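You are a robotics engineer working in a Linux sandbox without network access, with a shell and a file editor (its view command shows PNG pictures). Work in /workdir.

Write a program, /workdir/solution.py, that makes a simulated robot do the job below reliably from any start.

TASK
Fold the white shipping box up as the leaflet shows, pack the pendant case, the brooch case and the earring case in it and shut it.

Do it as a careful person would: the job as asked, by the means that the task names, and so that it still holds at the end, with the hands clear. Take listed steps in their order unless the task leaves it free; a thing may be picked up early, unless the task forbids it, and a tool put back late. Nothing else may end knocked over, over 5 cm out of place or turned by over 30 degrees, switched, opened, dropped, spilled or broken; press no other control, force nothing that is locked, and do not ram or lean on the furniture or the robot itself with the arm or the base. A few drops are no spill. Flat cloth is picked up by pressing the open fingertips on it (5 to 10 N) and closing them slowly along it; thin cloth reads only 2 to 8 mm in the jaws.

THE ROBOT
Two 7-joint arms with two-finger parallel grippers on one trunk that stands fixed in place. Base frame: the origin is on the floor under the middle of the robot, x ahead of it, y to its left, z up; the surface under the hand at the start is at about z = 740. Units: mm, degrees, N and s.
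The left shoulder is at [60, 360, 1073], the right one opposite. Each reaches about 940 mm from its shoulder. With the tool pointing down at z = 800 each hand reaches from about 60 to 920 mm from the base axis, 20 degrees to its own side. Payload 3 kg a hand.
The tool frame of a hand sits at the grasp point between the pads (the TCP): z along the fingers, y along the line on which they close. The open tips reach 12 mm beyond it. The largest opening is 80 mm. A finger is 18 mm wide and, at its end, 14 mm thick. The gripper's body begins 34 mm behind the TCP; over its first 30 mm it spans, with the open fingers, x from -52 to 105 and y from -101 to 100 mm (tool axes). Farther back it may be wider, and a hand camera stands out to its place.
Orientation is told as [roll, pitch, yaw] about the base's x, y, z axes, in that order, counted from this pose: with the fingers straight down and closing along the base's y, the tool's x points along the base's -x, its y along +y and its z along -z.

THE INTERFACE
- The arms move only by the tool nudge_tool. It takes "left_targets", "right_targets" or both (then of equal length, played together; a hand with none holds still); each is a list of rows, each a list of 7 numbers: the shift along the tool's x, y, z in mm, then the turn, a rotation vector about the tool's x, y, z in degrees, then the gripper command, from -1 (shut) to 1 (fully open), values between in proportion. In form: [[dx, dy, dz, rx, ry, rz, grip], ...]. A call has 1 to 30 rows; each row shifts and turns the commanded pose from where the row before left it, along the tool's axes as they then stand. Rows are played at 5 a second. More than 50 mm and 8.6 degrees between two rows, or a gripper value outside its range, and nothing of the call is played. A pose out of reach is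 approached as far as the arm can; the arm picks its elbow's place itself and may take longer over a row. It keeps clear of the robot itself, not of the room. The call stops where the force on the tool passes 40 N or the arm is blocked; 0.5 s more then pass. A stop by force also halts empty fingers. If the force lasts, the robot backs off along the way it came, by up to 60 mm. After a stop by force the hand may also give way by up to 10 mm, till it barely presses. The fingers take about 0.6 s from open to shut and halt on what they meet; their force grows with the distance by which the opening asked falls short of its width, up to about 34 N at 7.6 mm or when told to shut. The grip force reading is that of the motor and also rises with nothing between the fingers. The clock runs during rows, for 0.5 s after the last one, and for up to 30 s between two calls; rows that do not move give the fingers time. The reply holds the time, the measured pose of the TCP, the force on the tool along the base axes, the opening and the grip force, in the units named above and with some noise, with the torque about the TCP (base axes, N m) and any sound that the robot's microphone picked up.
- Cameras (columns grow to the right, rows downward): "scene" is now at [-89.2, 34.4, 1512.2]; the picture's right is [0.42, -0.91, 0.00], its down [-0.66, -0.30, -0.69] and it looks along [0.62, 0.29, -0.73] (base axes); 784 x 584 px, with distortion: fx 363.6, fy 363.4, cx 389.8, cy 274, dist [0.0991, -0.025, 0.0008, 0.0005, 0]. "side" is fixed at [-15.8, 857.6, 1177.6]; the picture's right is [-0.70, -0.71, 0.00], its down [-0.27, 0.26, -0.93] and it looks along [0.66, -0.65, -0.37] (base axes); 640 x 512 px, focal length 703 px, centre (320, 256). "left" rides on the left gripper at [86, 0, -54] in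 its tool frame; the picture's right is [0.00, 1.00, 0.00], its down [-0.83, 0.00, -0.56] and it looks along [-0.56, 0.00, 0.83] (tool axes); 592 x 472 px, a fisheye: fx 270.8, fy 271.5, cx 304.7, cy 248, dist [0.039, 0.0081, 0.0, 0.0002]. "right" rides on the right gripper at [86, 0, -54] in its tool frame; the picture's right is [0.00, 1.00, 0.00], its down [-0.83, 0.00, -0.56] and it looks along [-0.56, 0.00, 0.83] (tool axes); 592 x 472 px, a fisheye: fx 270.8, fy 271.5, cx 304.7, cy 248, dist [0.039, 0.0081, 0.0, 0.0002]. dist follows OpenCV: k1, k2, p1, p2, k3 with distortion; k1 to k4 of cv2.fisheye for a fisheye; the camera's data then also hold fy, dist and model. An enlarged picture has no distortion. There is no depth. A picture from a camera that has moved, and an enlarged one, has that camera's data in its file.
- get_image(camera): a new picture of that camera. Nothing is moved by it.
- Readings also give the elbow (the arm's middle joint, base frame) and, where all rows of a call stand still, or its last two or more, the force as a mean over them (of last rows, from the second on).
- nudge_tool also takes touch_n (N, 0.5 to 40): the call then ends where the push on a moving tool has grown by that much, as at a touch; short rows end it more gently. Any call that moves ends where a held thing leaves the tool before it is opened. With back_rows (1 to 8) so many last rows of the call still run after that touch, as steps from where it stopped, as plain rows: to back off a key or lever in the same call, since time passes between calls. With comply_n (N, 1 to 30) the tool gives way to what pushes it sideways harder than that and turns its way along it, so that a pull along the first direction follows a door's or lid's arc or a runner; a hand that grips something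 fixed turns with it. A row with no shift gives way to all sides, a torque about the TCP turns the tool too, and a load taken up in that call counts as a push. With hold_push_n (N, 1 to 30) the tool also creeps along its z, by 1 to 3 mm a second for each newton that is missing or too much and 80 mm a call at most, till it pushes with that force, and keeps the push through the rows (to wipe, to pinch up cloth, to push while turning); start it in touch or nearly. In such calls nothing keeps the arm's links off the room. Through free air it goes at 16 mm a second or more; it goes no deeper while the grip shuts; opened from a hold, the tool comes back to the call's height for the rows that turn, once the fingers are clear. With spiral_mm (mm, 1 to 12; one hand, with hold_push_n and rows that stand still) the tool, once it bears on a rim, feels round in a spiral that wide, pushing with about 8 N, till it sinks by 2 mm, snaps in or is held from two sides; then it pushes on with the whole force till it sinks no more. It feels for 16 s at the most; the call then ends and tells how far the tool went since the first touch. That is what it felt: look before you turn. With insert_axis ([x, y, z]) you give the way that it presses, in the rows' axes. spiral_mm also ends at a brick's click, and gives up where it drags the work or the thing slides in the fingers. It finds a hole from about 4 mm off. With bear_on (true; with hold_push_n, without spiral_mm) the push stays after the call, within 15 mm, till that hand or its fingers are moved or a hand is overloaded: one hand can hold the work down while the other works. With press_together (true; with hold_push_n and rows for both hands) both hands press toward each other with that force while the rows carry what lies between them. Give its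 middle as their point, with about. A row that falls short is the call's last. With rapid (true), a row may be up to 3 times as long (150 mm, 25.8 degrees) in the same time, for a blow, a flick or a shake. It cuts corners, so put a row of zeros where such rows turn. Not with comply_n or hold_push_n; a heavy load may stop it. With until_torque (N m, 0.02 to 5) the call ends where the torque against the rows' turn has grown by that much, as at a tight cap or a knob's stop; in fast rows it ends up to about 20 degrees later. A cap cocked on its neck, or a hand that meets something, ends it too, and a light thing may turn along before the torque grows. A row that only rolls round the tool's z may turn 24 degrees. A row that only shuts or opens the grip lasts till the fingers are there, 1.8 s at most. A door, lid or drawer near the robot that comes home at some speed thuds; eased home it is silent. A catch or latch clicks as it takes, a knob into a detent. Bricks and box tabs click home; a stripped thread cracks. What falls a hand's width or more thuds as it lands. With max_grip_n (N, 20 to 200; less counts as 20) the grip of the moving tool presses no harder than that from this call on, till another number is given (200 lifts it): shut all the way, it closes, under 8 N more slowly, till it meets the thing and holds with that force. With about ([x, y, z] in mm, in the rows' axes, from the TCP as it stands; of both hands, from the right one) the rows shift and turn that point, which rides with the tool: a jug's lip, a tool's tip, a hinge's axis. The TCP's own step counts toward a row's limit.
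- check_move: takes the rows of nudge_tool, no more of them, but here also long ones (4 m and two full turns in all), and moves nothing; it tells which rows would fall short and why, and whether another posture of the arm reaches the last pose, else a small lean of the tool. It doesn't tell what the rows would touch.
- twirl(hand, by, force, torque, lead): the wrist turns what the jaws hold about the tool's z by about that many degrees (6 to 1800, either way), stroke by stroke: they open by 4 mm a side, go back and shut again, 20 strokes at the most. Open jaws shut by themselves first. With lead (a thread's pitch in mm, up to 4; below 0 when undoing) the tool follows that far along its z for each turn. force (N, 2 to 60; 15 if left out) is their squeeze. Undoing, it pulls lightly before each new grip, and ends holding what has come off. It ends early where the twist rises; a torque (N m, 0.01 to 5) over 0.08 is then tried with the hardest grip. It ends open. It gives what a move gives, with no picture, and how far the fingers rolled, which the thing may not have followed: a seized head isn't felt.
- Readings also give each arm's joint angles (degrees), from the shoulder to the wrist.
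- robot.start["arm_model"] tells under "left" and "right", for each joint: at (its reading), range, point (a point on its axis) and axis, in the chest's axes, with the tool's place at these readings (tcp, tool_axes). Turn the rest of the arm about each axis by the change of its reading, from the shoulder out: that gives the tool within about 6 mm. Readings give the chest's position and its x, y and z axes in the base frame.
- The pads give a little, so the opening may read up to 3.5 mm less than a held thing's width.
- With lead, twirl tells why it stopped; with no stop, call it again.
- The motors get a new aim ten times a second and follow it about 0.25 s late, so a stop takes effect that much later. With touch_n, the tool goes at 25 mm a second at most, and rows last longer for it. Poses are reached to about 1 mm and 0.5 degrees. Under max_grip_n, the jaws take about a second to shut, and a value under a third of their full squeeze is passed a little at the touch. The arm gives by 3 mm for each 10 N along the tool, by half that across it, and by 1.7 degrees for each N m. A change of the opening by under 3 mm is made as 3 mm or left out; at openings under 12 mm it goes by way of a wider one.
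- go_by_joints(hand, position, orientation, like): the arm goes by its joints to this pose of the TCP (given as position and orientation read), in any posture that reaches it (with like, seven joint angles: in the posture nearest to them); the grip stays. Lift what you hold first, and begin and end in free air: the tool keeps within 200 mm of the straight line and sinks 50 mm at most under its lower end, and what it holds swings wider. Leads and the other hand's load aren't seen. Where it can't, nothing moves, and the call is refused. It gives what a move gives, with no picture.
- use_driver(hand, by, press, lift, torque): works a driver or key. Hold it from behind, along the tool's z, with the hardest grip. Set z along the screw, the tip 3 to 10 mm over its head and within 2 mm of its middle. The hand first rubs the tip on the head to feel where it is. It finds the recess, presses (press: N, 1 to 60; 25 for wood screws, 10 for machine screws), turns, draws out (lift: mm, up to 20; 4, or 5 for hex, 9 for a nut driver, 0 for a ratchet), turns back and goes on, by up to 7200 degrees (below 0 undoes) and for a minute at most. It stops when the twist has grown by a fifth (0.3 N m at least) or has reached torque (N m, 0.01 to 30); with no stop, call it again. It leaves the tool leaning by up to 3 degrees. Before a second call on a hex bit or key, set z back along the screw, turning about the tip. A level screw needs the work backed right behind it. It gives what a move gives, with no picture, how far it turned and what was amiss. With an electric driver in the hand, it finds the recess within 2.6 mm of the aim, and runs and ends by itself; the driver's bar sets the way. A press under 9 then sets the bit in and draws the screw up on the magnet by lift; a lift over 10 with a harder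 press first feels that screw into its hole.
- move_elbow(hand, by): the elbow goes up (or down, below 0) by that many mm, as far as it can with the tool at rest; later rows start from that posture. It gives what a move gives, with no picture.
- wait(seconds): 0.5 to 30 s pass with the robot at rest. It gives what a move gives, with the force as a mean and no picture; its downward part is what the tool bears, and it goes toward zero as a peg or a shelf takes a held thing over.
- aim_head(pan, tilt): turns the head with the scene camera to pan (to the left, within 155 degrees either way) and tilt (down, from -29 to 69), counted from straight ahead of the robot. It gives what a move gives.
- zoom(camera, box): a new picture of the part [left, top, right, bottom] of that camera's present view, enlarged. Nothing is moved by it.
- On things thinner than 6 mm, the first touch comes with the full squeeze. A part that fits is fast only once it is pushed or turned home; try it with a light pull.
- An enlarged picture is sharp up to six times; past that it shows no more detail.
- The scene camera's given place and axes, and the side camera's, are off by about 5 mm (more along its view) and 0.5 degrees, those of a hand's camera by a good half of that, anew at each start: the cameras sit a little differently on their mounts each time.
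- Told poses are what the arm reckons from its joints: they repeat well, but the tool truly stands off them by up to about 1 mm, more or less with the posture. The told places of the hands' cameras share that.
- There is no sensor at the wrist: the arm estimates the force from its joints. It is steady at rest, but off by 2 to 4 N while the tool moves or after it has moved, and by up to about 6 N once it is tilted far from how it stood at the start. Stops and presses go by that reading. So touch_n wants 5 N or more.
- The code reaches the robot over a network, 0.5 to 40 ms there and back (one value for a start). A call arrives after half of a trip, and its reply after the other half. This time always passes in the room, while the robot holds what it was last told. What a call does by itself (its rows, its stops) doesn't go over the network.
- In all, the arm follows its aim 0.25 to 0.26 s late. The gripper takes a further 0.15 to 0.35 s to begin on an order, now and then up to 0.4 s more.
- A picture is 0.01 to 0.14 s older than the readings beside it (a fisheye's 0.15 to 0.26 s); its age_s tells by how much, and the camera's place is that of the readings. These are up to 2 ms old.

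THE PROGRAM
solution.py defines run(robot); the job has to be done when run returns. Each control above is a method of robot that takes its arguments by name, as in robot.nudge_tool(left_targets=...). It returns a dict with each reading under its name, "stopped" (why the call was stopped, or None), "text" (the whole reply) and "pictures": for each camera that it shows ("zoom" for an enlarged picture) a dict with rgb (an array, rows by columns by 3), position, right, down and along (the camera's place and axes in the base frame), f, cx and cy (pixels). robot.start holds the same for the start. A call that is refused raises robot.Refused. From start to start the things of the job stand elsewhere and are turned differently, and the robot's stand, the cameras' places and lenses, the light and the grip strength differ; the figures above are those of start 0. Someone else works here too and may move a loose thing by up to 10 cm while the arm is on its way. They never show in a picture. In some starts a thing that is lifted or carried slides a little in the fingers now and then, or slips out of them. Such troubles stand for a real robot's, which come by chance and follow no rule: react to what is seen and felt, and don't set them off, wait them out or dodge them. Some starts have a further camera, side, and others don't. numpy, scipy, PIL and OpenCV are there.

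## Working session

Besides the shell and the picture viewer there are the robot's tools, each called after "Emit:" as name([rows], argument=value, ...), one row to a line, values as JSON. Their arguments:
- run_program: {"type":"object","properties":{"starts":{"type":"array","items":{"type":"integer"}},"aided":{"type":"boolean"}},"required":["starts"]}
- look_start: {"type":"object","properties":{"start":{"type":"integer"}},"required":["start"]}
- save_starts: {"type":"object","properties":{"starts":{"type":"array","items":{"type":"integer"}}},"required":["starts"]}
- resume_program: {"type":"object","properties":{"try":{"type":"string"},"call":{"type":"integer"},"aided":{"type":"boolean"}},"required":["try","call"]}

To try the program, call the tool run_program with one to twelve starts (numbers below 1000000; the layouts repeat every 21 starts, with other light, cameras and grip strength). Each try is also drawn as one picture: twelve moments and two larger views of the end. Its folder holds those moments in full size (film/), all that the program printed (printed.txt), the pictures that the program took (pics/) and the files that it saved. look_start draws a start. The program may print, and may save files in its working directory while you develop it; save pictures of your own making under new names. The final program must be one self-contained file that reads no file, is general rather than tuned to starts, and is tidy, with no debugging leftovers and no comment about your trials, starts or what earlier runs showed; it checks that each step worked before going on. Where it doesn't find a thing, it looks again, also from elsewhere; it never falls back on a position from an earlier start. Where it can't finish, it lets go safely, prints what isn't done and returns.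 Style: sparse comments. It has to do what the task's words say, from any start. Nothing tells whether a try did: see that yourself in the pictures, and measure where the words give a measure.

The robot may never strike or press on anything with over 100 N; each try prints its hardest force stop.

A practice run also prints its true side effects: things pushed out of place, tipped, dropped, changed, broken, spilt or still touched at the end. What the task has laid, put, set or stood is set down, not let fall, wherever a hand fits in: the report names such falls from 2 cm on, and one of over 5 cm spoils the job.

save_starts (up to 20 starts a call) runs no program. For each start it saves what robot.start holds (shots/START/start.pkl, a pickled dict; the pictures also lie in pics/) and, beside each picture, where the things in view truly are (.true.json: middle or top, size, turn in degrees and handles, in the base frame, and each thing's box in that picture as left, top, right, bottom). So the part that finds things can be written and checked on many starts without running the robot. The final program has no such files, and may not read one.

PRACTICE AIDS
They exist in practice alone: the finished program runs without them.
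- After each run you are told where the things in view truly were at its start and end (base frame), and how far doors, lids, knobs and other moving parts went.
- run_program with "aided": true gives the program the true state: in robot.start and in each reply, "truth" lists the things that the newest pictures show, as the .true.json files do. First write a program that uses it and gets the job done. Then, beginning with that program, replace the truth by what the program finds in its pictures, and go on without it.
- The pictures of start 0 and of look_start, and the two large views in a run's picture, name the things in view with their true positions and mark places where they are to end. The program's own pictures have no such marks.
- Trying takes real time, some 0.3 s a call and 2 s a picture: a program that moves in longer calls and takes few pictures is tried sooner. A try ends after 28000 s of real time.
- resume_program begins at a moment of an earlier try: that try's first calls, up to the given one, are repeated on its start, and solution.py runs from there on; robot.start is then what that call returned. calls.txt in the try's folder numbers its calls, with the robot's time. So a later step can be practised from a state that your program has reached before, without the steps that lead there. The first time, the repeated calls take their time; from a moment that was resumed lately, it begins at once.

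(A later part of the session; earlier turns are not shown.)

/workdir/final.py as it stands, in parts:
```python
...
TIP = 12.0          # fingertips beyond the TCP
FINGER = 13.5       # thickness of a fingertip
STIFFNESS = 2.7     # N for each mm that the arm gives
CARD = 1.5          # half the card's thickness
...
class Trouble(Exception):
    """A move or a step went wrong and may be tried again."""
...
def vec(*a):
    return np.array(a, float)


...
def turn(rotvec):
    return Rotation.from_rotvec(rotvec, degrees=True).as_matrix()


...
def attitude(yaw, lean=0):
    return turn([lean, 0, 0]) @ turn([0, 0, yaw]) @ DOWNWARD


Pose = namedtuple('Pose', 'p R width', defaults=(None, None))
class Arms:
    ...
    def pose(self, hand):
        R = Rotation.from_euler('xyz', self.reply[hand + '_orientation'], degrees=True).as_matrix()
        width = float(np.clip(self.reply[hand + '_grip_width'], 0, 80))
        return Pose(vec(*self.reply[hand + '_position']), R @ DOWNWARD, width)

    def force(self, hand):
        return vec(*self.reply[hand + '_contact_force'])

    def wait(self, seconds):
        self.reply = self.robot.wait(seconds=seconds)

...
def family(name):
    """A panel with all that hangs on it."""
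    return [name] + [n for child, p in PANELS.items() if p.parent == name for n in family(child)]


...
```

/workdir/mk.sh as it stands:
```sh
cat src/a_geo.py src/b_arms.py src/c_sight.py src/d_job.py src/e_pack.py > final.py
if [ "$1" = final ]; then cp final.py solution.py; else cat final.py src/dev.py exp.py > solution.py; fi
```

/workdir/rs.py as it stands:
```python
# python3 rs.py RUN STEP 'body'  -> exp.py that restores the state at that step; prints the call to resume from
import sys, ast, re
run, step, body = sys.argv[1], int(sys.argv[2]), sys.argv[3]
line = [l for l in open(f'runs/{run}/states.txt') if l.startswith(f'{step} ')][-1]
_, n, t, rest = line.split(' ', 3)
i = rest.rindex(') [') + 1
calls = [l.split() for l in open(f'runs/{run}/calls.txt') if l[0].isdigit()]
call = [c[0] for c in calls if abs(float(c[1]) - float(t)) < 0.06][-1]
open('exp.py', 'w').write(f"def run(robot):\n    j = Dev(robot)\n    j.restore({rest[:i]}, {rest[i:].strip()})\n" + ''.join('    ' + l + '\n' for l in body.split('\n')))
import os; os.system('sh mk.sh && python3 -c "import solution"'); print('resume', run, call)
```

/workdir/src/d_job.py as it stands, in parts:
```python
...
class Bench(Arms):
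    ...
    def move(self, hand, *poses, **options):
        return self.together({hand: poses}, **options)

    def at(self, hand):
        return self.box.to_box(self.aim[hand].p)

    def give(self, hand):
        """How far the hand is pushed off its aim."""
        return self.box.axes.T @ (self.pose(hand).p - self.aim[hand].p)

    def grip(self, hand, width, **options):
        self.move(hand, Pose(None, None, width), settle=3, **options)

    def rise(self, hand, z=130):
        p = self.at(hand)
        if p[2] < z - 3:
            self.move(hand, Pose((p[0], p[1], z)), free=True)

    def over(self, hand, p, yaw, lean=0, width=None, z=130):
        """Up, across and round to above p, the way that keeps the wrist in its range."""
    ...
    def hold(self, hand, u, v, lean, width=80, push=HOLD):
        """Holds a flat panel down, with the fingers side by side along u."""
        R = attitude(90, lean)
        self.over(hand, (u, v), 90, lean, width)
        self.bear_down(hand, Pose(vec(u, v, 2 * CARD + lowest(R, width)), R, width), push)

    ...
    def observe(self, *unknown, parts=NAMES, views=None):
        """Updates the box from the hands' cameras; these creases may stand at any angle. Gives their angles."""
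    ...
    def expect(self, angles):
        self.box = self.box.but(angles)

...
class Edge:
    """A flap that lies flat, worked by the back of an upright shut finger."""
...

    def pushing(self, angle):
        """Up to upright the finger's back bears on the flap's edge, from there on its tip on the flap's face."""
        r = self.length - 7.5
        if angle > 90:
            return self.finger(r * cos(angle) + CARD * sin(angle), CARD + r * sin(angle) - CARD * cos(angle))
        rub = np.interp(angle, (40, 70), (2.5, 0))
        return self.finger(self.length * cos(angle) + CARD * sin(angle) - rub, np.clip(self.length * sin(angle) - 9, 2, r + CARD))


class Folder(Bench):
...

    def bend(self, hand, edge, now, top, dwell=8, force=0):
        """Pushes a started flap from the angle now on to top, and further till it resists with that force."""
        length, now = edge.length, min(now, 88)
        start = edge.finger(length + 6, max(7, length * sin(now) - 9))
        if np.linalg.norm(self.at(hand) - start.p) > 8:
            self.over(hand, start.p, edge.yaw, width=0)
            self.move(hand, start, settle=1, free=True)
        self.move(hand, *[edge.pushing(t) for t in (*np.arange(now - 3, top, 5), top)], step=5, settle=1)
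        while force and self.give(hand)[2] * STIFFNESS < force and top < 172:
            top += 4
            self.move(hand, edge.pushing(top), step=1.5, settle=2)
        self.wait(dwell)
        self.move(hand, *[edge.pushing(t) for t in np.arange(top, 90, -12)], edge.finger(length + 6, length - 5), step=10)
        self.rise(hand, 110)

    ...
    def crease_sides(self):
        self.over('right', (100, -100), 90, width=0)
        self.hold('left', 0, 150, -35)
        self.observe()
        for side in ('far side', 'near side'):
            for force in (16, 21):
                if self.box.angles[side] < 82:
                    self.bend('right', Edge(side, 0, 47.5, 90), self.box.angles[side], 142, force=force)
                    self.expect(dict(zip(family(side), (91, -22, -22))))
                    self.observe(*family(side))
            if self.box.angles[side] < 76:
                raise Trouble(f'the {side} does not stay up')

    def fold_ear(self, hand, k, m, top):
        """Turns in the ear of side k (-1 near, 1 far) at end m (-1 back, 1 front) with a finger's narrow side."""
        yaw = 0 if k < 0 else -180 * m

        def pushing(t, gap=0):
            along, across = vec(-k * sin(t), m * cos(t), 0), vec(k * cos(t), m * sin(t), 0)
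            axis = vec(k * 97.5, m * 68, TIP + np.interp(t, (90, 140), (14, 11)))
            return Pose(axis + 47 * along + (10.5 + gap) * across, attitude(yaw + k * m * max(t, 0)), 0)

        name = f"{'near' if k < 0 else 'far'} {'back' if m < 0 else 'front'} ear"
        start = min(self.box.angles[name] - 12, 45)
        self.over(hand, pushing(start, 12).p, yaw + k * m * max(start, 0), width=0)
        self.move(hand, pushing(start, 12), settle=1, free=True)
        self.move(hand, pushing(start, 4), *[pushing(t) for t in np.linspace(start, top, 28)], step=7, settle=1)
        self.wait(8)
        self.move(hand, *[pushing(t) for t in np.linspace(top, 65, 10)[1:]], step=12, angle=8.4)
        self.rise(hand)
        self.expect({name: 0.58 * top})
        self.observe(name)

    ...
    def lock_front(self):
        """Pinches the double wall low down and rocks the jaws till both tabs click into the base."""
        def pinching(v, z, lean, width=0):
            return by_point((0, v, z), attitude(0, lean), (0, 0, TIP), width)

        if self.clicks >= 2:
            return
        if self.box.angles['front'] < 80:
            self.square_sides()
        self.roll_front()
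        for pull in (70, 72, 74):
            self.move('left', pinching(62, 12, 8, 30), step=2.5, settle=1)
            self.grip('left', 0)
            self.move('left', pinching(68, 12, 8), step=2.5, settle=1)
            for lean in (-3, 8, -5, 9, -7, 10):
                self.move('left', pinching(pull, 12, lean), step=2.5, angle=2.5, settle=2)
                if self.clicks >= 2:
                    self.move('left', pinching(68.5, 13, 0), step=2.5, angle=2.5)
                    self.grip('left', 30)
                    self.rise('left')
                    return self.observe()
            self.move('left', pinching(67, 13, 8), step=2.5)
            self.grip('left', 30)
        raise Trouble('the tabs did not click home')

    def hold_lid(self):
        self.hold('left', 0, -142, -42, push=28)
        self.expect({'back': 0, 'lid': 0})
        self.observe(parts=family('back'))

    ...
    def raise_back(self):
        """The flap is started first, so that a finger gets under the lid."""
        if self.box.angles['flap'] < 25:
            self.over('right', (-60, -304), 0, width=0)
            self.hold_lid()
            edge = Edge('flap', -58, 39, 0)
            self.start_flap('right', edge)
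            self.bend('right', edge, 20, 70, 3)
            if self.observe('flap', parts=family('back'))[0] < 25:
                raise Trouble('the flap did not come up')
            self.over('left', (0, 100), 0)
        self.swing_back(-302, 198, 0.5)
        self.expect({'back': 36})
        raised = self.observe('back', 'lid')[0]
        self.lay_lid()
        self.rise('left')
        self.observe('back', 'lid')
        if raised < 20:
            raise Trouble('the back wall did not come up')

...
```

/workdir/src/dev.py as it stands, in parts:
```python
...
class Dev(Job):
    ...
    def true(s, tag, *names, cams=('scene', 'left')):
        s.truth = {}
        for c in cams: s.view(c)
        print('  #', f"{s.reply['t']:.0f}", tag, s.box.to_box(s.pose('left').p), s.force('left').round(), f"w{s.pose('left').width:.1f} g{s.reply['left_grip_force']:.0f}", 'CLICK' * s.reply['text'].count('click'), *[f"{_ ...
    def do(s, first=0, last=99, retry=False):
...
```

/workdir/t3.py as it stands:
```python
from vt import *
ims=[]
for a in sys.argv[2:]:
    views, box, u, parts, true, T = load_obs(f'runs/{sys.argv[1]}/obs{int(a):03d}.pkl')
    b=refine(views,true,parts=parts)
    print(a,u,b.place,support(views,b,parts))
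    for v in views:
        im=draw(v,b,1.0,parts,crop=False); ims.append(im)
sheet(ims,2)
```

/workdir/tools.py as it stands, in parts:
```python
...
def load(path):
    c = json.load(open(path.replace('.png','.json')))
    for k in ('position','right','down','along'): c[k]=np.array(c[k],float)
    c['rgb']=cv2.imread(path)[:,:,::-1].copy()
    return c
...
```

```bash
cd /workdir; python3 - <<'E'
s=open('src/d_job.py').read()
s=s.replace('''    def pushing(self, angle):
        """Up to''','''    def angle_under(self, p):
        """The flap's angle when it is pushed past upright by a hand at p."""
        return np.degrees(np.arctan2(p[2] - TIP - CARD, (p - self.hinge) @ self.out - FINGER))

    def pushing(self, angle):
        """Up to''')
s=s.replace('''    def bend(self, hand, edge, now, top, dwell=8, force=0):
        """Pushes a started flap from the angle now on to top, and further till it resists with that force."""''','''    def bend(self, hand, edge, now, top, dwell=8, firm=False):
        """Pushes a started flap from the angle now on to top; firm makes up for the give of the arm."""''')
s=s.replace('''        while force and self.give(hand)[2] * STIFFNESS < force and top < 172:
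            top += 4
            self.move(hand, edge.pushing(top), step=1.5, settle=2)
''','''        for aim in range(int(top) + 4, 174, 4) if firm else ():
            if edge.angle_under(self.at(hand) + self.give(hand)) > top or self.give(hand)[2] * STIFFNESS > 20:
                break
            self.move(hand, edge.pushing(aim), step=1.5, settle=2)
''')
s=s.replace('''            for force in (16, 21):
                if self.box.angles[side] < 82:
                    self.bend('right', Edge(side, 0, 47.5, 90), self.box.angles[side], 142, force=force)
                    self.expect(dict(zip(family(side), (91, -22, -22))))''','''            for top in (144, 152):
                if self.box.angles[side] < 81:
                    self.bend('right', Edge(side, 0, 47.5, 90), self.box.angles[side], top, firm=True)
                    self.expect(dict(zip(family(side), (87, -15, -15))))''')
s=s.replace('''at end m (-1 back, 1 front) with a finger's narrow side."""''','''at end m (-1 back, 1 front) with a finger's narrow side.

        The finger rises on the way, which lifts the ear's tip over the slot in the base.
        """''')
s=s.replace("np.interp(t, (90, 140), (14, 11))","np.interp(t, (40, 80, 105, 140), (10, 15, 15, 11))")
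s=s.replace("for t in np.linspace(start, top, 28)], step=7, settle=1)","for t in np.linspace(start, top, 28)], step=9, angle=8.4, settle=1)")
open('src/d_job.py','w').write(s)
E
python3 rs.py 062_start19 2 "j.do(2)"
```

```text
resume 062_start19 79
```

Emit:
resume_program(try="062_start19", call=79, aided=true)

```text
start 19: the program ran to its end; ended at 538 s after 221 calls; force stops 0; side effects: none; picture: runs/069_start19/film.png
truly, at the start (base frame, mm): white shipping box middle [670.0, 120.0, 741.0], turned -180.0 degrees; pendant case middle [677.0, 381.0, 756.0], turned 92.0 degrees; white shipping box inside top [670.0, 118.0, 743.0], turned -180.0 degrees; brooch case middle [593.0, 370.0, 756.0], turned 97.0 degrees; earring case middle [510.0, 360.0, 756.0], turned 102.0 degrees; white shipping box back wall middle [670.0, 24.0, 741.0], turned to -0.0 degrees (shut 90.0, open 0.0); white shipping box lid middle [670.0, -67.0, 741.0], turned to 0.0 degrees (shut 90.0, open 0.0); white shipping box left back ear middle [790.0, 24.0, 741.0], turned to 0.0 degrees (shut 90.0, open 0.0); white shipping box right back ear middle [550.0, 24.0, 741.0], turned to 0.0 degrees (shut 90.0, open 0.0); white shipping box left lid wing middle [780.0, -70.0, 741.0], turned to 0.0 degrees (shut 90.0, open 0.0); white shipping box right lid wing middle [560.0, -70.0, 741.0], turned to 0.0 degrees (shut 90.0, open 0.0); white shipping box left side middle [791.0, 120.0, 741.0], turned to 0.0 degrees (shut 90.0, open 0.0); white shipping box right side middle [549.0, 120.0, 741.0], turned to 0.0 degrees (shut 90.0, open 0.0); white shipping box lid flap middle [670.0, -153.0, 741.0], turned to 0.0 degrees (shut 90.0, open 0.0); box leaflet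 middle [930.0, 60.0, 873.0], turned -90.0 degrees; white shipping box front wall middle [670.0, 215.0, 741.0], turned to -0.0 degrees (shut 90.0, open 0.0)
truly, at the end (base frame, mm): white shipping box middle [507.0, 48.0, 741.0], turned -178.0 degrees; pendant case middle [677.0, 381.0, 756.0], turned 92.0 degrees; white shipping box inside top [507.0, 46.0, 743.0], turned -178.0 degrees; brooch case middle [593.0, 370.0, 756.0], turned 97.0 degrees; earring case middle [510.0, 360.0, 756.0], turned 102.0 degrees; white shipping box wall top middle [505.0, 116.0, 790.0], turned to 79.8 degrees (shut 90.0, open 0.0); white shipping box inner wall middle [505.0, 112.0, 767.0], turned to 99.2 degrees (shut 90.0, open 0.0); white shipping box front wall middle [505.0, 120.0, 766.0], turned to 89.5 degrees (shut 90.0, open 0.0); white shipping box right lid wing middle [401.0, -142.0, 758.0], turned to -0.1 degrees (shut 90.0, open 0.0); white shipping box right front ear middle [437.0, 114.0, 766.0], turned to 89.6 degrees (shut 90.0, open 0.0); white shipping box left front ear middle [573.0, 118.0, 766.0], turned to 89.6 degrees (shut 90.0, open 0.0); white shipping box lid flap middle [514.0, -214.0, 789.0], turned to 34.4 degrees (shut 90.0, open 0.0); white shipping box right side middle [410.0, 45.0, 766.0], turned to 88.8 degrees (shut 90.0, open 0.0); white shipping box lid middle [511.0, -136.0, 758.0], turned to 14.1 degrees (shut 90.0, open 0.0); white shipping box left side middle [604.0, 50.0, 766.0], turned to 88.8 degrees (shut 90.0, open 0.0); white shipping box right back ear middle [438.0, -22.0, 766.0], turned to 89.8 degrees (shut 90.0, open 0.0)
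truly, parts that move: white shipping box back wall turns from 90 (shut) to 0 (open) degrees: -0 at the start, -1.2 to 0.1 on the way, -0 at the end; white shipping box lid turns from 90 (shut) to 0 (open) degrees: 0 at the start, 0 to 98.9 on the way, 14.1 at the end; white shipping box left back ear turns from 90 (shut) to 0 (open) degrees: 0 at the start, -23 to 158 on the way, 91.9 at the end; white shipping box right back ear turns from 90 (shut) to 0 (open) degrees: 0 at the start, -21.3 to 156.2 on the way, 89.8 at the end; white shipping box left lid wing turns from 90 (shut) to 0 (open) degrees: 0 at the start, 0 to 0.1 on the way, 0.1 at the end; white shipping box right lid wing turns from 90 (shut) to 0 (open) degrees: 0 at the start, -0.1 to 0.1 on the way, -0.1 at the end; white shipping box left side turns from 90 (shut) to 0 (open) degrees: 0 at the start, 0 to 146 on the way, 88.8 at the end; white shipping box right side turns from 90 (shut) to 0 (open) degrees: 0 at the start, 0 to 145.3 on the way, 88.8 at the end
== 2 creasing the sides t=122.3
  133 o2 [501.6  45.1   1.4] e[-0.4 -0.9  0.4] 329/343
  158 o4 [500.6  44.8   1.1] e[-1.4 -1.2  0.1] 288/324 fs=87/87 ffe=-9/-9 fbe=-9/-9
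  185 o6 [503.2  44.8   1.7] e[ 0.2 -1.2  0.7] 268/344 ns=87/86 nfe=-8/-8 nbe=-9/-8
== 3 folding in the back ears t=184.8
  186 o8 [503.2  44.8   1.7] e[ 0.2 -1.2  0.7] 268/344 nbe=-9/-8
  214 o10 [502.6  44.7   1.4] e[-0.4 -1.3  0.4] 303/355 nbe=94/93
  215 o12 [502.6  44.7   1.5] e[-0.4 -1.3  0.5] 300/354 fbe=-9
  243 o14 [502.7  44.7   1.5] e[-0.3 -1.3  0.5] 302/365 fbe=94/93
== 4 folding in the front ears t=242.6
  256 o16 [502.6  45.8   1.4] e[-0.4 -0.2  0.4] 234/333 nfe=-10/-8
  282 o18 [502.3  46.    1.4] e[-0.7 -0.   0.4] 221/319 nfe=84/84
  284 o20 [502.3  46.    1.4] e[-0.7  0.   0.4] 220/318 ffe=-9
  312 o22 [502.8  45.2   1.5] e[-0.2 -0.8  0.5] 210/318 ffe=84/83
== 5 raising the front wall t=312.4
  324 o24 [503.   46.    1.5] e[-1.   0.   0.5] 181/247
  345 o26 [504.5  47.2   1.5] e[-0.5  0.2  0.5] 169/232 ri=23/23
  376 o28 [504.9  47.    1.6] e[-0.1  0.   0.6] 194/251 fr=52/51
== 6 locking the front wall t=375.7
  386 o30 [504.7  46.7   1.3] e[-0.3 -0.3  0.3] 174/278
  425 o32 [505.3  46.4   1.5] e[ 0.3 -0.6 -0.5] 211/317
  LOST
  451 o34 [505.3  46.4   1.5] e[-0.7 -0.6 -0.5] 103/222 nfe=84/90 ffe=84/90
== 7 raising the back wall t=451.4
  464 o36 [504.1  46.1   1.6] e[-1.9 -0.9 -0.4] 193/200
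  490 o38 [504.7  46.2   1.5] e[-1.3 -0.8  0.5] 179/189 fl=35/34
  505 o40 [505.3  46.5   1.5] e[-0.7 -0.5  0.5] 222/421 ffe=81/90
  522 o42 [505.9  44.6   1.5] e[-1.1 -2.4  0.5] 272/499 ba=-0 li=48/46
  538 o44 [506.8  46.1   1.4] e[-0.2 -1.9 -0.6] 419/661 in=108/99 ba=-3 li=19/14 ffe=83/90
TROUBLE 537.6 the back wall did not come up
```

```bash
cd /workdir; python3 - <<'E'
s=open('src/d_job.py').read()
s=s.replace("""                    self.grip('left', 30)
                    self.rise('left')
                    return self.observe()
""","""                    return self.grip('left', 30)
""")
s=s.replace('''    def hold_lid(self):''','''    def start_back(self):
        """Breaks the back wall's crease by tipping the tray up; lifting the lid might break the lid's crease instead."""
        def tipped(t):
            return Pose(vec(0, -72, CARD) + turn([t, 0, 0]) @ vec(0, 140.5, 42), attitude(0, t / 4))

        self.over('left', (0, 68.5), 0, width=34, z=150)
        self.hold('right', 0, -94, 30)
        self.observe()
        self.move('left', tipped(0), settle=1, free=True)
        self.grip('left', 0)
        if not 6 < self.pose('left').width < 13:
            raise Trouble('the front wall is not in the jaws')
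        self.move('left', *[tipped(t) for t in range(2, 21, 2)], step=5)
        self.wait(2)
        self.move('left', *[tipped(t) for t in range(18, -1, -2)], step=8, settle=1)
        self.grip('left', 34)
        self.rise('left')

    def hold_lid(self):''')
s=s.replace('''        """The flap is started first, so that a finger gets under the lid."""
''','''        """The flap is started first, so that a finger gets under the lid."""
        self.start_back()
''')
open('src/d_job.py','w').write(s)
E
python3 rs.py 069_start19 7 "j.clicks = 2
j.do(7)"
```

```text
resume 069_start19 248
```

Emit:
resume_program(try="069_start19", call=248, aided=true)

```text
start 19: the program ran to its end; ended at 537 s after 53 calls; force stops 1, the hardest at 40 N; side effects: none; picture: runs/070_start19/film.png
truly, at the start (base frame, mm): white shipping box middle [670.0, 120.0, 741.0], turned -180.0 degrees; pendant case middle [677.0, 381.0, 756.0], turned 92.0 degrees; white shipping box inside top [670.0, 118.0, 743.0], turned -180.0 degrees; brooch case middle [593.0, 370.0, 756.0], turned 97.0 degrees; earring case middle [510.0, 360.0, 756.0], turned 102.0 degrees; white shipping box back wall middle [670.0, 24.0, 741.0], turned to -0.0 degrees (shut 90.0, open 0.0); white shipping box lid middle [670.0, -67.0, 741.0], turned to 0.0 degrees (shut 90.0, open 0.0); white shipping box left back ear middle [790.0, 24.0, 741.0], turned to 0.0 degrees (shut 90.0, open 0.0); white shipping box right back ear middle [550.0, 24.0, 741.0], turned to 0.0 degrees (shut 90.0, open 0.0); white shipping box left lid wing middle [780.0, -70.0, 741.0], turned to 0.0 degrees (shut 90.0, open 0.0); white shipping box right lid wing middle [560.0, -70.0, 741.0], turned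 to 0.0 degrees (shut 90.0, open 0.0); white shipping box left side middle [791.0, 120.0, 741.0], turned to 0.0 degrees (shut 90.0, open 0.0); white shipping box right side middle [549.0, 120.0, 741.0], turned to 0.0 degrees (shut 90.0, open 0.0); white shipping box lid flap middle [670.0, -153.0, 741.0], turned to 0.0 degrees (shut 90.0, open 0.0); box leaflet middle [930.0, 60.0, 873.0], turned -90.0 degrees; white shipping box front wall middle [670.0, 215.0, 741.0], turned to -0.0 degrees (shut 90.0, open 0.0)
truly, at the end (base frame, mm): white shipping box middle [506.0, 106.0, 741.0], turned 179.0 degrees; pendant case middle [677.0, 381.0, 756.0], turned 92.0 degrees; white shipping box inside top [506.0, 104.0, 743.0], turned 179.0 degrees; brooch case middle [593.0, 370.0, 756.0], turned 97.0 degrees; earring case middle [510.0, 360.0, 756.0], turned 102.0 degrees; white shipping box lid flap middle [504.0, -147.0, 813.0], turned to 35.4 degrees (shut 90.0, open 0.0); white shipping box wall top middle [507.0, 174.0, 790.0], turned to 80.1 degrees (shut 90.0, open 0.0); white shipping box inner wall middle [507.0, 170.0, 767.0], turned to 98.9 degrees (shut 90.0, open 0.0); white shipping box front wall middle [507.0, 178.0, 766.0], turned to 89.5 degrees (shut 90.0, open 0.0); white shipping box right front ear middle [439.0, 175.0, 766.0], turned to 89.6 degrees (shut 90.0, open 0.0); white shipping box left front ear middle [575.0, 173.0, 766.0], turned to 89.6 degrees (shut 90.0, open 0.0); white shipping box right side middle [409.0, 107.0, 766.0], turned to 88.8 degrees (shut 90.0, open 0.0); white shipping box left side middle [603.0, 105.0, 766.0], turned to 88.8 degrees (shut 90.0, open 0.0); white shipping box right back ear middle [436.0, 38.0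, 766.0], turned to 89.8 degrees (shut 90.0, open 0.0); white shipping box left back ear middle [576.0, 38.0, 766.0], turned to 91.9 degrees (shut 90.0, open 0.0); white shipping box back wall middle [505.0, 10.0, 743.0], turned to 4.6 degrees (shut 90.0, open 0.0)
truly, parts that move: white shipping box back wall turns from 90 (shut) to 0 (open) degrees: -0 at the start, -1.2 to 18.9 on the way, 4.6 at the end; white shipping box lid turns from 90 (shut) to 0 (open) degrees: 0 at the start, 0 to 19.4 on the way, 19.4 at the end; white shipping box left back ear turns from 90 (shut) to 0 (open) degrees: 0 at the start, -23 to 158 on the way, 91.9 at the end; white shipping box right back ear turns from 90 (shut) to 0 (open) degrees: 0 at the start, -21.3 to 156.2 on the way, 89.8 at the end; white shipping box left lid wing turns from 90 (shut) to 0 (open) degrees: 0 at the start, 0 to 0.1 on the way, 0.1 at the end; white shipping box right lid wing turns from 90 (shut) to 0 (open) degrees: 0 at the start, 0 to 0.1 on the way, 0.1 at the end; white shipping box left side turns from 90 (shut) to 0 (open) degrees: 0 at the start, 0 to 146 on the way, 88.8 at the end; white shipping box right side turns from 90 (shut) to 0 (open) degrees: 0 at the start, 0 to 145.3 on the way, 88.8 at the end
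== 7 raising the back wall t=451.4
  LOST
  460 o2 [505.3  46.4   1.5] e[-0.7 -0.6 -0.5] 103/232 nfe=84/90 ffe=84/90
  488 o4 [504.8  45.9   1.5] e[-1.2 -1.1  0.5] 192/199
  514 o6 [505.3  45.9   1.3] e[-1.7 -1.1  0.3] 178/187 fl=37/35
  530 o8 [504.7  45.    0.9] e[-2.3 -2.  -0.1] 169/417 ri=84/80 fl=43/35
TROUBLE 537.5 stopped in row 10 (left hand): the force on the tool passed its limit at 40 N (the readings are from after the stop); the commanded pose is now the measured one
```

```bash
cd /workdir; (grep "start_back\|grip" runs/070_start19/log.txt; tail -7 runs/070_start19/log.txt) | cut -c1-150; python3 t3.py 070_start19 2 8; python3 - <<'E'
import pickle
for n in (4,6,8):
    T=pickle.load(open(f'/workdir/runs/070_start19/obs00{n}.pkl','rb'))[-1]; print({k:T[k]['now'] for k in ('back','lid','flap') if k in T})
E
```

```text
9 461.4 start_back:5 L[-0.2 68.4 43.8]F[-0 -0 -0]w34.4g0 r[-0.5 -93.9 17.1]F[-6 -2 26]w79.8g0 
10 463.4 grip:4 L[-0.4 68.8 44.1]F[-2 1 1]w9.2g21 r[-0.4 -93.9 17.1]F[-6 -2 25]w79.8g0 
11 467.7 start_back:19 L[-0.5 48.2 88.1]F[-2 9 -2]w12.0g21 r[-0.4 -93.9 17.1]F[-5 -2 26]w79.8g0 
13 472.9 start_back:11 L[-0.2 68.2 44.8]F[-2 0 4]w9.2g21 r[-0.3 -93.9 17.1]F[-5 -2 25]w79.8g0 
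14 475.1 grip:4 L[-0.5 68.3 44.8]F[0 -0 1]w34.2g0 r[-0.2 -93.9 17.1]F[-5 -2 26]w79.8g0 
44 526.5 bear_down:3 L[-0 73.5 71.1]F[-3 1 -0]w79.8g0 r[0.7 -317.1 110 ]F[-2 0 -0]w0.0g14 
45 528.4 bear_down:7 L[-0 72.9 65.5]F[-7 1 28]w79.8g0 r[0.3 -317.2 110.3]F[-3 -0 -1]w0.0g15 
46 529.5 wait:wait l[-0 72.9 65.5]F[-7 1 28]w79.8g0 r[0.3 -317.2 110.3]F[-3 -0 -0]w0.0g14 
49 531.1 swing_back:5 l[0 73.8 65.5]F[-7 1 28]w79.8g0 R[-0.1 -316.8 16.4]F[-1 -0 2]w0.0g15 
50 533.8 swing_back:11 l[0.1 73.9 65.5]F[-7 1 28]w79.8g0 R[-0.4 -280.8 44.5]F[-1 -1 0]w0.0g14 
51 536.2 swing_back:29 l[1 75 64.7]F[-2 2 -2]w79.8g0 R[0.7 -221.4 98.8]F[-2 -1 0]w0.0g14 stopped in row 10 (left hand): the force on the tool passed i
52 537.5 _take_stop:4 L[-0.2 73.1 57.7]F[-1 -1 -1]w79.8g0 r[1 -222.6 98.8]F[-2 -1 0]w0.0g15 
2 () [505.24  45.9  740.45   1.56] (np.float64(108.0289802652258), 247)
8 () [506.38  47.58 740.45   0.22] (np.float64(165.3452223660375), 374)
{'back': 2.4, 'lid': 0.0, 'flap': 0.0}
{'back': 2.4, 'lid': 0.0, 'flap': 35.2}
{'lid': -0.0, 'flap': 35.2}
```

View /workdir/v/a.png

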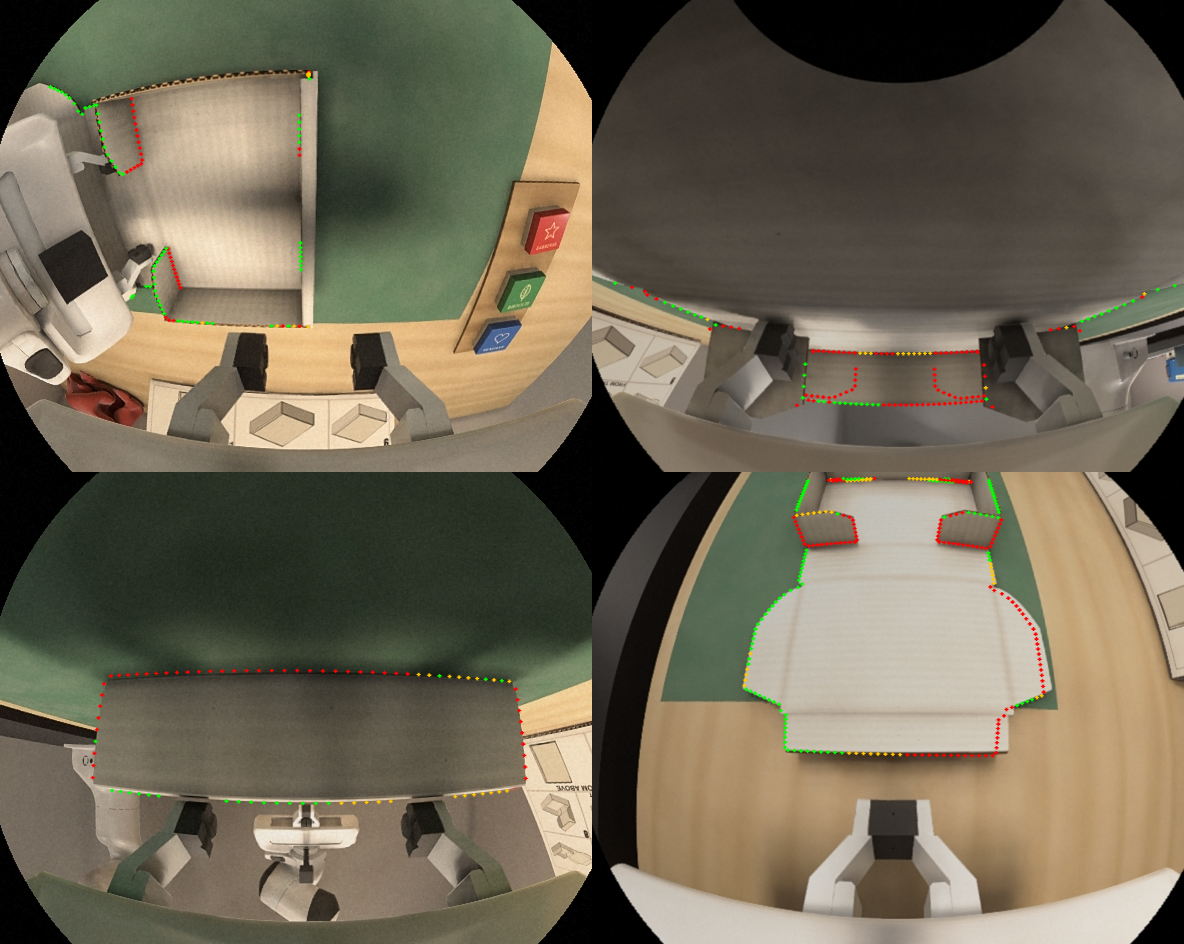

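```bash
cd /workdir; grep " 529.5" runs/070_start19/calls.txt | head -1; python3 rs.py 070_start19 7 "j.box.place[:] = (506.5, 47, 740.44, 1.2)
j.aim['left'] = j.pressing['left'] = j.pose('left')._replace(p=j.pose('left').p - 9.5 * UP)
R = attitude(-90, 45)
under = lambda v, z: by_point((0, v, z), R, (9, 0, TIP), 0)
lifting = lambda t, r=198: under(-72 - r * cos(t), CARD + r * sin(t))
def T(tag):
    j.true(tag, 'back', 'lid', 'flap', cams=('scene', 'right')); b = j.truth.get('', {}); print('      ', b.get('centre'), b.get('tilt'), j.force('right').round())
j.move('right', under(-302, 14.5), settle=1, free=True)
j.move('right', under(-275, 14.5), lifting(7), lifting(12), step=6); T(12)
for t in (18, 24, 30, 36, 45, 54, 66, 78, 90):
    j.move('right', lifting(t - 3), lifting(t), step=12); T(t)"; sed -i "s/if any(x in n for x in names) and 'now' in t/if any(x == n or x == 'side' and x in n for x in names) and 'now' in t/" src/dev.py; sh mk.sh
```

```text
294 529.5 s wait
resume 070_start19 248
```

Emit:
resume_program(try="070_start19", call=294, aided=true)

```text
start 19: the program crashed; ended at 532 s after 2 calls; force stops 0; side effects: order box roll is still touched; picture: runs/071_start19/film.png
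truly, at the start (base frame, mm): white shipping box middle [670.0, 120.0, 741.0], turned -180.0 degrees; pendant case middle [677.0, 381.0, 756.0], turned 92.0 degrees; white shipping box inside top [670.0, 118.0, 743.0], turned -180.0 degrees; brooch case middle [593.0, 370.0, 756.0], turned 97.0 degrees; earring case middle [510.0, 360.0, 756.0], turned 102.0 degrees; white shipping box back wall middle [670.0, 24.0, 741.0], turned to -0.0 degrees (shut 90.0, open 0.0); white shipping box lid middle [670.0, -67.0, 741.0], turned to 0.0 degrees (shut 90.0, open 0.0); white shipping box left back ear middle [790.0, 24.0, 741.0], turned to 0.0 degrees (shut 90.0, open 0.0); white shipping box right back ear middle [550.0, 24.0, 741.0], turned to 0.0 degrees (shut 90.0, open 0.0); white shipping box left lid wing middle [780.0, -70.0, 741.0], turned to 0.0 degrees (shut 90.0, open 0.0); white shipping box right lid wing middle [560.0, -70.0, 741.0], turned to 0.0 degrees (shut 90.0, open 0.0); white shipping box left side middle [791.0, 120.0, 741.0], turned to 0.0 degrees (shut 90.0, open 0.0); white shipping box right side middle [549.0, 120.0, 741.0], turned to 0.0 degrees (shut 90.0, open 0.0); white shipping box lid flap middle [670.0, -153.0, 741.0], turned to 0.0 degrees (shut 90.0, open 0.0); box leaflet middle [930.0, 60.0, 873.0], turned -90.0 degrees; white shipping box front wall middle [670.0, 215.0, 741.0], turned to -0.0 degrees (shut 90.0, open 0.0)
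truly, at the end (base frame, mm): white shipping box middle [507.0, 48.0, 742.0], turned -179.0 degrees; pendant case middle [677.0, 381.0, 756.0], turned 92.0 degrees; white shipping box inside top [507.0, 46.0, 743.0], turned -179.0 degrees; brooch case middle [593.0, 370.0, 756.0], turned 97.0 degrees; earring case middle [510.0, 360.0, 756.0], turned 102.0 degrees; white shipping box wall top middle [505.0, 116.0, 790.0], turned to 83.2 degrees (shut 90.0, open 0.0); white shipping box inner wall middle [505.0, 112.0, 767.0], turned to 95.9 degrees (shut 90.0, open 0.0); white shipping box front wall middle [505.0, 119.0, 766.0], turned to 89.7 degrees (shut 90.0, open 0.0); white shipping box right front ear middle [437.0, 114.0, 766.0], turned to 89.6 degrees (shut 90.0, open 0.0); white shipping box left front ear middle [573.0, 118.0, 766.0], turned to 89.6 degrees (shut 90.0, open 0.0); white shipping box right side middle [410.0, 45.0, 766.0], turned to 88.9 degrees (shut 90.0, open 0.0); white shipping box left side middle [604.0, 50.0, 766.0], turned to 88.9 degrees (shut 90.0, open 0.0); white shipping box lid flap middle [513.0, -220.0, 762.0], turned to 35.2 degrees (shut 90.0, open 0.0); white shipping box left back ear middle [578.0, -18.0, 766.0], turned to 91.9 degrees (shut 90.0, open 0.0); white shipping box right back ear middle [438.0, -22.0, 766.0], turned to 89.8 degrees (shut 90.0, open 0.0); white shipping box back wall middle [509.0, -48.0, 743.0], turned to 3.3 degrees (shut 90.0, open 0.0)
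truly, parts that move: white shipping box back wall turns from 90 (shut) to 0 (open) degrees: -0 at the start, -0 to 18.9 on the way, 3.3 at the end; white shipping box lid turns from 90 (shut) to 0 (open) degrees: 0 at the start, -0.9 to 0.1 on the way, -0.9 at the end; white shipping box left back ear turns from 90 (shut) to 0 (open) degrees: 0 at the start, 0 to 91.9 on the way, 91.9 at the end; white shipping box right back ear turns from 90 (shut) to 0 (open) degrees: 0 at the start, 0 to 89.8 on the way, 89.8 at the end; white shipping box left lid wing turns from 90 (shut) to 0 (open) degrees: 0 at the start, 0 to 0.1 on the way, 0.1 at the end; white shipping box right lid wing turns from 90 (shut) to 0 (open) degrees: 0 at the start, 0 to 0.1 on the way, 0.1 at the end; white shipping box left side turns from 90 (shut) to 0 (open) degrees: 0 at the start, 0 to 88.9 on the way, 88.9 at the end; white shipping box right side turns from 90 (shut) to 0 (open) degrees: 0 at the start, 0 to 88.9 on the way, 88.9 at the end
Traceback (most recent call last):
  File "solution.py", line 1379, in run
    j.move('right', under(-302, 14.5), settle=1, free=True)
    ~~~~~~^^^^^^^^^^^^^^^^^^^^^^^^^^^^^^^^^^^^^^^^^^^^^^^^^
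  File "solution.py", line 573, in move
    return self.together({hand: poses}, **options)
           ~~~~~~~~~~~~~^^^^^^^^^^^^^^^^^^^^^^^^^^
  File "solution.py", line 570, in together
    return self.play({h: [in_base(*pose) for pose in poses] for h, poses in paths.items()}, **options)
           ~~~~~~~~~^^^^^^^^^^^^^^^^^^^^^^^^^^^^^^^^^^^^^^^^^^^^^^^^^^^^^^^^^^^^^^^^^^^^^^^^^^^^^^^^^^
  File "solution.py", line 163, in play
    raise Trouble(why)
<run_path>.Trouble: stopped in row 4 (right hand): the arm was blocked; the commanded pose is now the measured one
```

```bash
cd /workdir; cat runs/071_start19/log.txt | cut -c1-250; tail -4 runs/071_start19/calls.txt; python3 - <<'E'
import cv2,glob,numpy as np
f=sorted(glob.glob('runs/071_start19/film/*')); i=cv2.imread(f[-1]); j=cv2.imread(sorted(glob.glob('runs/070_start19/film/*'))[-1])
cv2.imwrite('v/a.png',np.hstack([i,j]))
E
```

```text
1 530.7 run:9 l[-1.5 71.8 66.2]F[-4 -1 5]w79.8g0 R[-0.1 -379.6 112.1]F[-1 0 0]w0.0g15 stopped in row 4 (right hand): the arm was blocked; the commanded pose is n 
2 532.2 _take_stop:5 L[-1.2 71.4 65.3]F[-9 0 36]w79.8g0 r[-0.8 -379.4 112.2]F[-1 -0 1]w0.0g14 
293 528.4 s nudge_tool
294 529.5 s wait
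295 530.7 s nudge_tool
296 532.2 s nudge_tool
```

View /workdir/v/a.png

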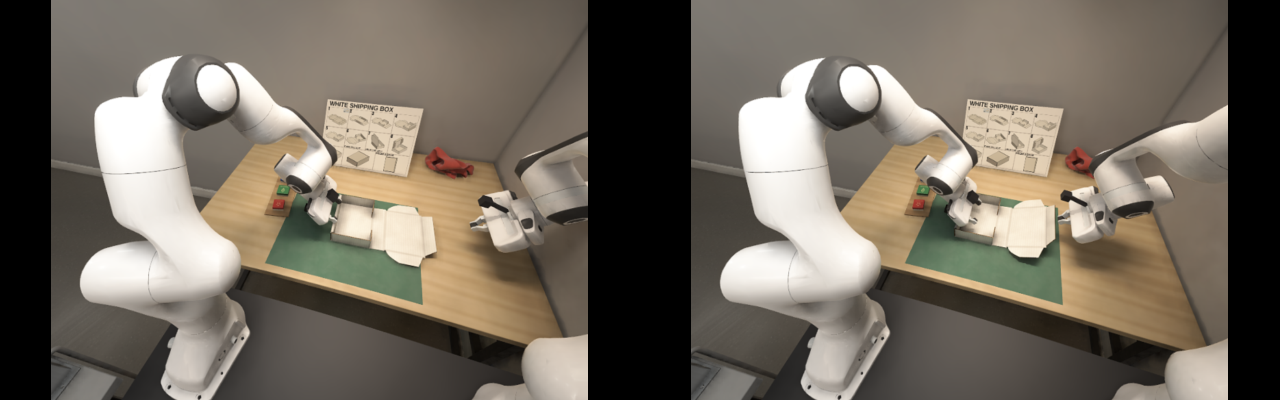

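```bash
cd /workdir; sed -i "s/^    R = attitude(-90, 45)/    R = attitude(-90, 45); j.pressing.pop('right'); j.aim['right'] = j.pose('right')/" exp.py; sh mk.sh
```

```text
(no output)
```

Emit:
resume_program(try="070_start19", call=294, aided=true)

```text
start 19: the program ran to its end; ended at 544 s after 31 calls; force stops 0; side effects: order box roll is still touched; order box flap is still touched; picture: runs/072_start19/film.png
truly, at the start (base frame, mm): white shipping box middle [670.0, 120.0, 741.0], turned -180.0 degrees; pendant case middle [677.0, 381.0, 756.0], turned 92.0 degrees; white shipping box inside top [670.0, 118.0, 743.0], turned -180.0 degrees; brooch case middle [593.0, 370.0, 756.0], turned 97.0 degrees; earring case middle [510.0, 360.0, 756.0], turned 102.0 degrees; white shipping box back wall middle [670.0, 24.0, 741.0], turned to -0.0 degrees (shut 90.0, open 0.0); white shipping box lid middle [670.0, -67.0, 741.0], turned to 0.0 degrees (shut 90.0, open 0.0); white shipping box left back ear middle [790.0, 24.0, 741.0], turned to 0.0 degrees (shut 90.0, open 0.0); white shipping box right back ear middle [550.0, 24.0, 741.0], turned to 0.0 degrees (shut 90.0, open 0.0); white shipping box left lid wing middle [780.0, -70.0, 741.0], turned to 0.0 degrees (shut 90.0, open 0.0); white shipping box right lid wing middle [560.0, -70.0, 741.0], turned to 0.0 degrees (shut 90.0, open 0.0); white shipping box left side middle [791.0, 120.0, 741.0], turned to 0.0 degrees (shut 90.0, open 0.0); white shipping box right side middle [549.0, 120.0, 741.0], turned to 0.0 degrees (shut 90.0, open 0.0); white shipping box lid flap middle [670.0, -153.0, 741.0], turned to 0.0 degrees (shut 90.0, open 0.0); box leaflet middle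 [930.0, 60.0, 873.0], turned -90.0 degrees; white shipping box front wall middle [670.0, 215.0, 741.0], turned to -0.0 degrees (shut 90.0, open 0.0)
truly, at the end (base frame, mm): white shipping box middle [507.0, 47.0, 742.0], turned -179.0 degrees; pendant case middle [677.0, 381.0, 756.0], turned 92.0 degrees; white shipping box inside top [507.0, 46.0, 743.0], turned -179.0 degrees; brooch case middle [593.0, 370.0, 756.0], turned 97.0 degrees; earring case middle [510.0, 360.0, 756.0], turned 102.0 degrees; white shipping box lid flap middle [509.0, -25.0, 937.0], turned to 37.1 degrees (shut 90.0, open 0.0); white shipping box wall top middle [506.0, 116.0, 790.0], turned to 79.7 degrees (shut 90.0, open 0.0); white shipping box inner wall middle [506.0, 112.0, 767.0], turned to 99.3 degrees (shut 90.0, open 0.0); white shipping box front wall middle [506.0, 119.0, 766.0], turned to 89.5 degrees (shut 90.0, open 0.0); white shipping box lid middle [509.0, -36.0, 855.0], turned to 12.2 degrees (shut 90.0, open 0.0); white shipping box right side middle [410.0, 45.0, 766.0], turned to 88.8 degrees (shut 90.0, open 0.0); white shipping box left side middle [604.0, 50.0, 766.0], turned to 88.8 degrees (shut 90.0, open 0.0); white shipping box right lid wing middle [399.0, -38.0, 858.0], turned to 0.1 degrees (shut 90.0, open 0.0); white shipping box left lid wing middle [619.0, -34.0, 858.0], turned to 0.1 degrees (shut 90.0, open 0.0); white shipping box back wall middle [509.0, -30.0, 765.0], turned to 77.0 degrees (shut 90.0, open 0.0); white shipping box left back ear middle [579.0, -18.0, 766.0], turned to 91.9 degrees (shut 90.0, open 0.0)
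truly, parts that move: white shipping box back wall turns from 90 (shut) to 0 (open) degrees: -0 at the start, -0 to 77 on the way, 77 at the end; white shipping box lid turns from 90 (shut) to 0 (open) degrees: 0 at the start, 0 to 12.9 on the way, 12.2 at the end; white shipping box left back ear turns from 90 (shut) to 0 (open) degrees: 0 at the start, 0 to 91.9 on the way, 91.9 at the end; white shipping box right back ear turns from 90 (shut) to 0 (open) degrees: 0 at the start, 0 to 89.8 on the way, 89.8 at the end; white shipping box left lid wing turns from 90 (shut) to 0 (open) degrees: 0 at the start, 0 to 0.1 on the way, 0.1 at the end; white shipping box right lid wing turns from 90 (shut) to 0 (open) degrees: 0 at the start, 0 to 0.1 on the way, 0.1 at the end; white shipping box left side turns from 90 (shut) to 0 (open) degrees: 0 at the start, 0 to 88.8 on the way, 88.8 at the end; white shipping box right side turns from 90 (shut) to 0 (open) degrees: 0 at the start, 0 to 88.8 on the way, 88.8 at the end
  # 534 12 [-1.2 71.8 65.4] [-6.  1. 27.] w79.8 g0  fl=35.2 li=2.0
       [507.0, 47.0, 742.0] 0 [-2. -1. -1.]
  # 535 18 [-1.2 72.  65.4] [-6.  2. 27.] w79.8 g0  fl=35.2 li=4.7
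       [507.0, 47.0, 742.0] 0 [-1. -1. -0.]
  # 536 24 [-1.1 72.5 65.6] [-5.  2. 27.] w79.8 g0  fl=35.2 li=6.8
       [507.0, 47.0, 743.0] 1 [-2. -2.  1.]
  # 537 30 [-1.1 73.  65.4] [-5.  4. 28.] w79.8 g0  fl=35.2 li=9.2
       [507.0, 47.0, 744.0] 2 [-0. -2.  1.]
  # 538 36 [-1.  73.4 65.4] [-6.  4. 27.] w79.8 g0  fl=35.2 li=11.6
       [507.0, 47.0, 745.0] 3 [-1. -1. -1.]
  # 539 45 [-0.9 73.4 65.4] [-5.  4. 26.] w79.8 g0  fl=35.2 li=12.9
       [507.0, 47.0, 745.0] 3 [-1. -2.  0.]
  # 540 54 [-0.8 73.  65.4] [-5.  3. 27.] w79.8 g0  fl=35.2 li=12.9
       [507.0, 47.0, 744.0] 2 [-2. -2.  1.]
  # 542 66 [-0.6 72.5 65.4] [-4.  2. 27.] w79.8 g0  fl=35.2 li=12.9
       [507.0, 47.0, 744.0] 2 [-2. -1.  0.]
  # 543 78 [-0.6 71.9 65.5] [-4.  1. 27.] w79.8 g0  ba=64.4 fl=35.2 li=12.8
       [507.0, 47.0, 742.0] 0 [-2. -2.  1.]
  # 544 90 [-0.6 71.7 65.5] [-4.  0. 27.] w79.8 g0  ba=77.0 fl=37.1 li=12.2
       [507.0, 47.0, 742.0] 0 [-0. -3.  2.]
```

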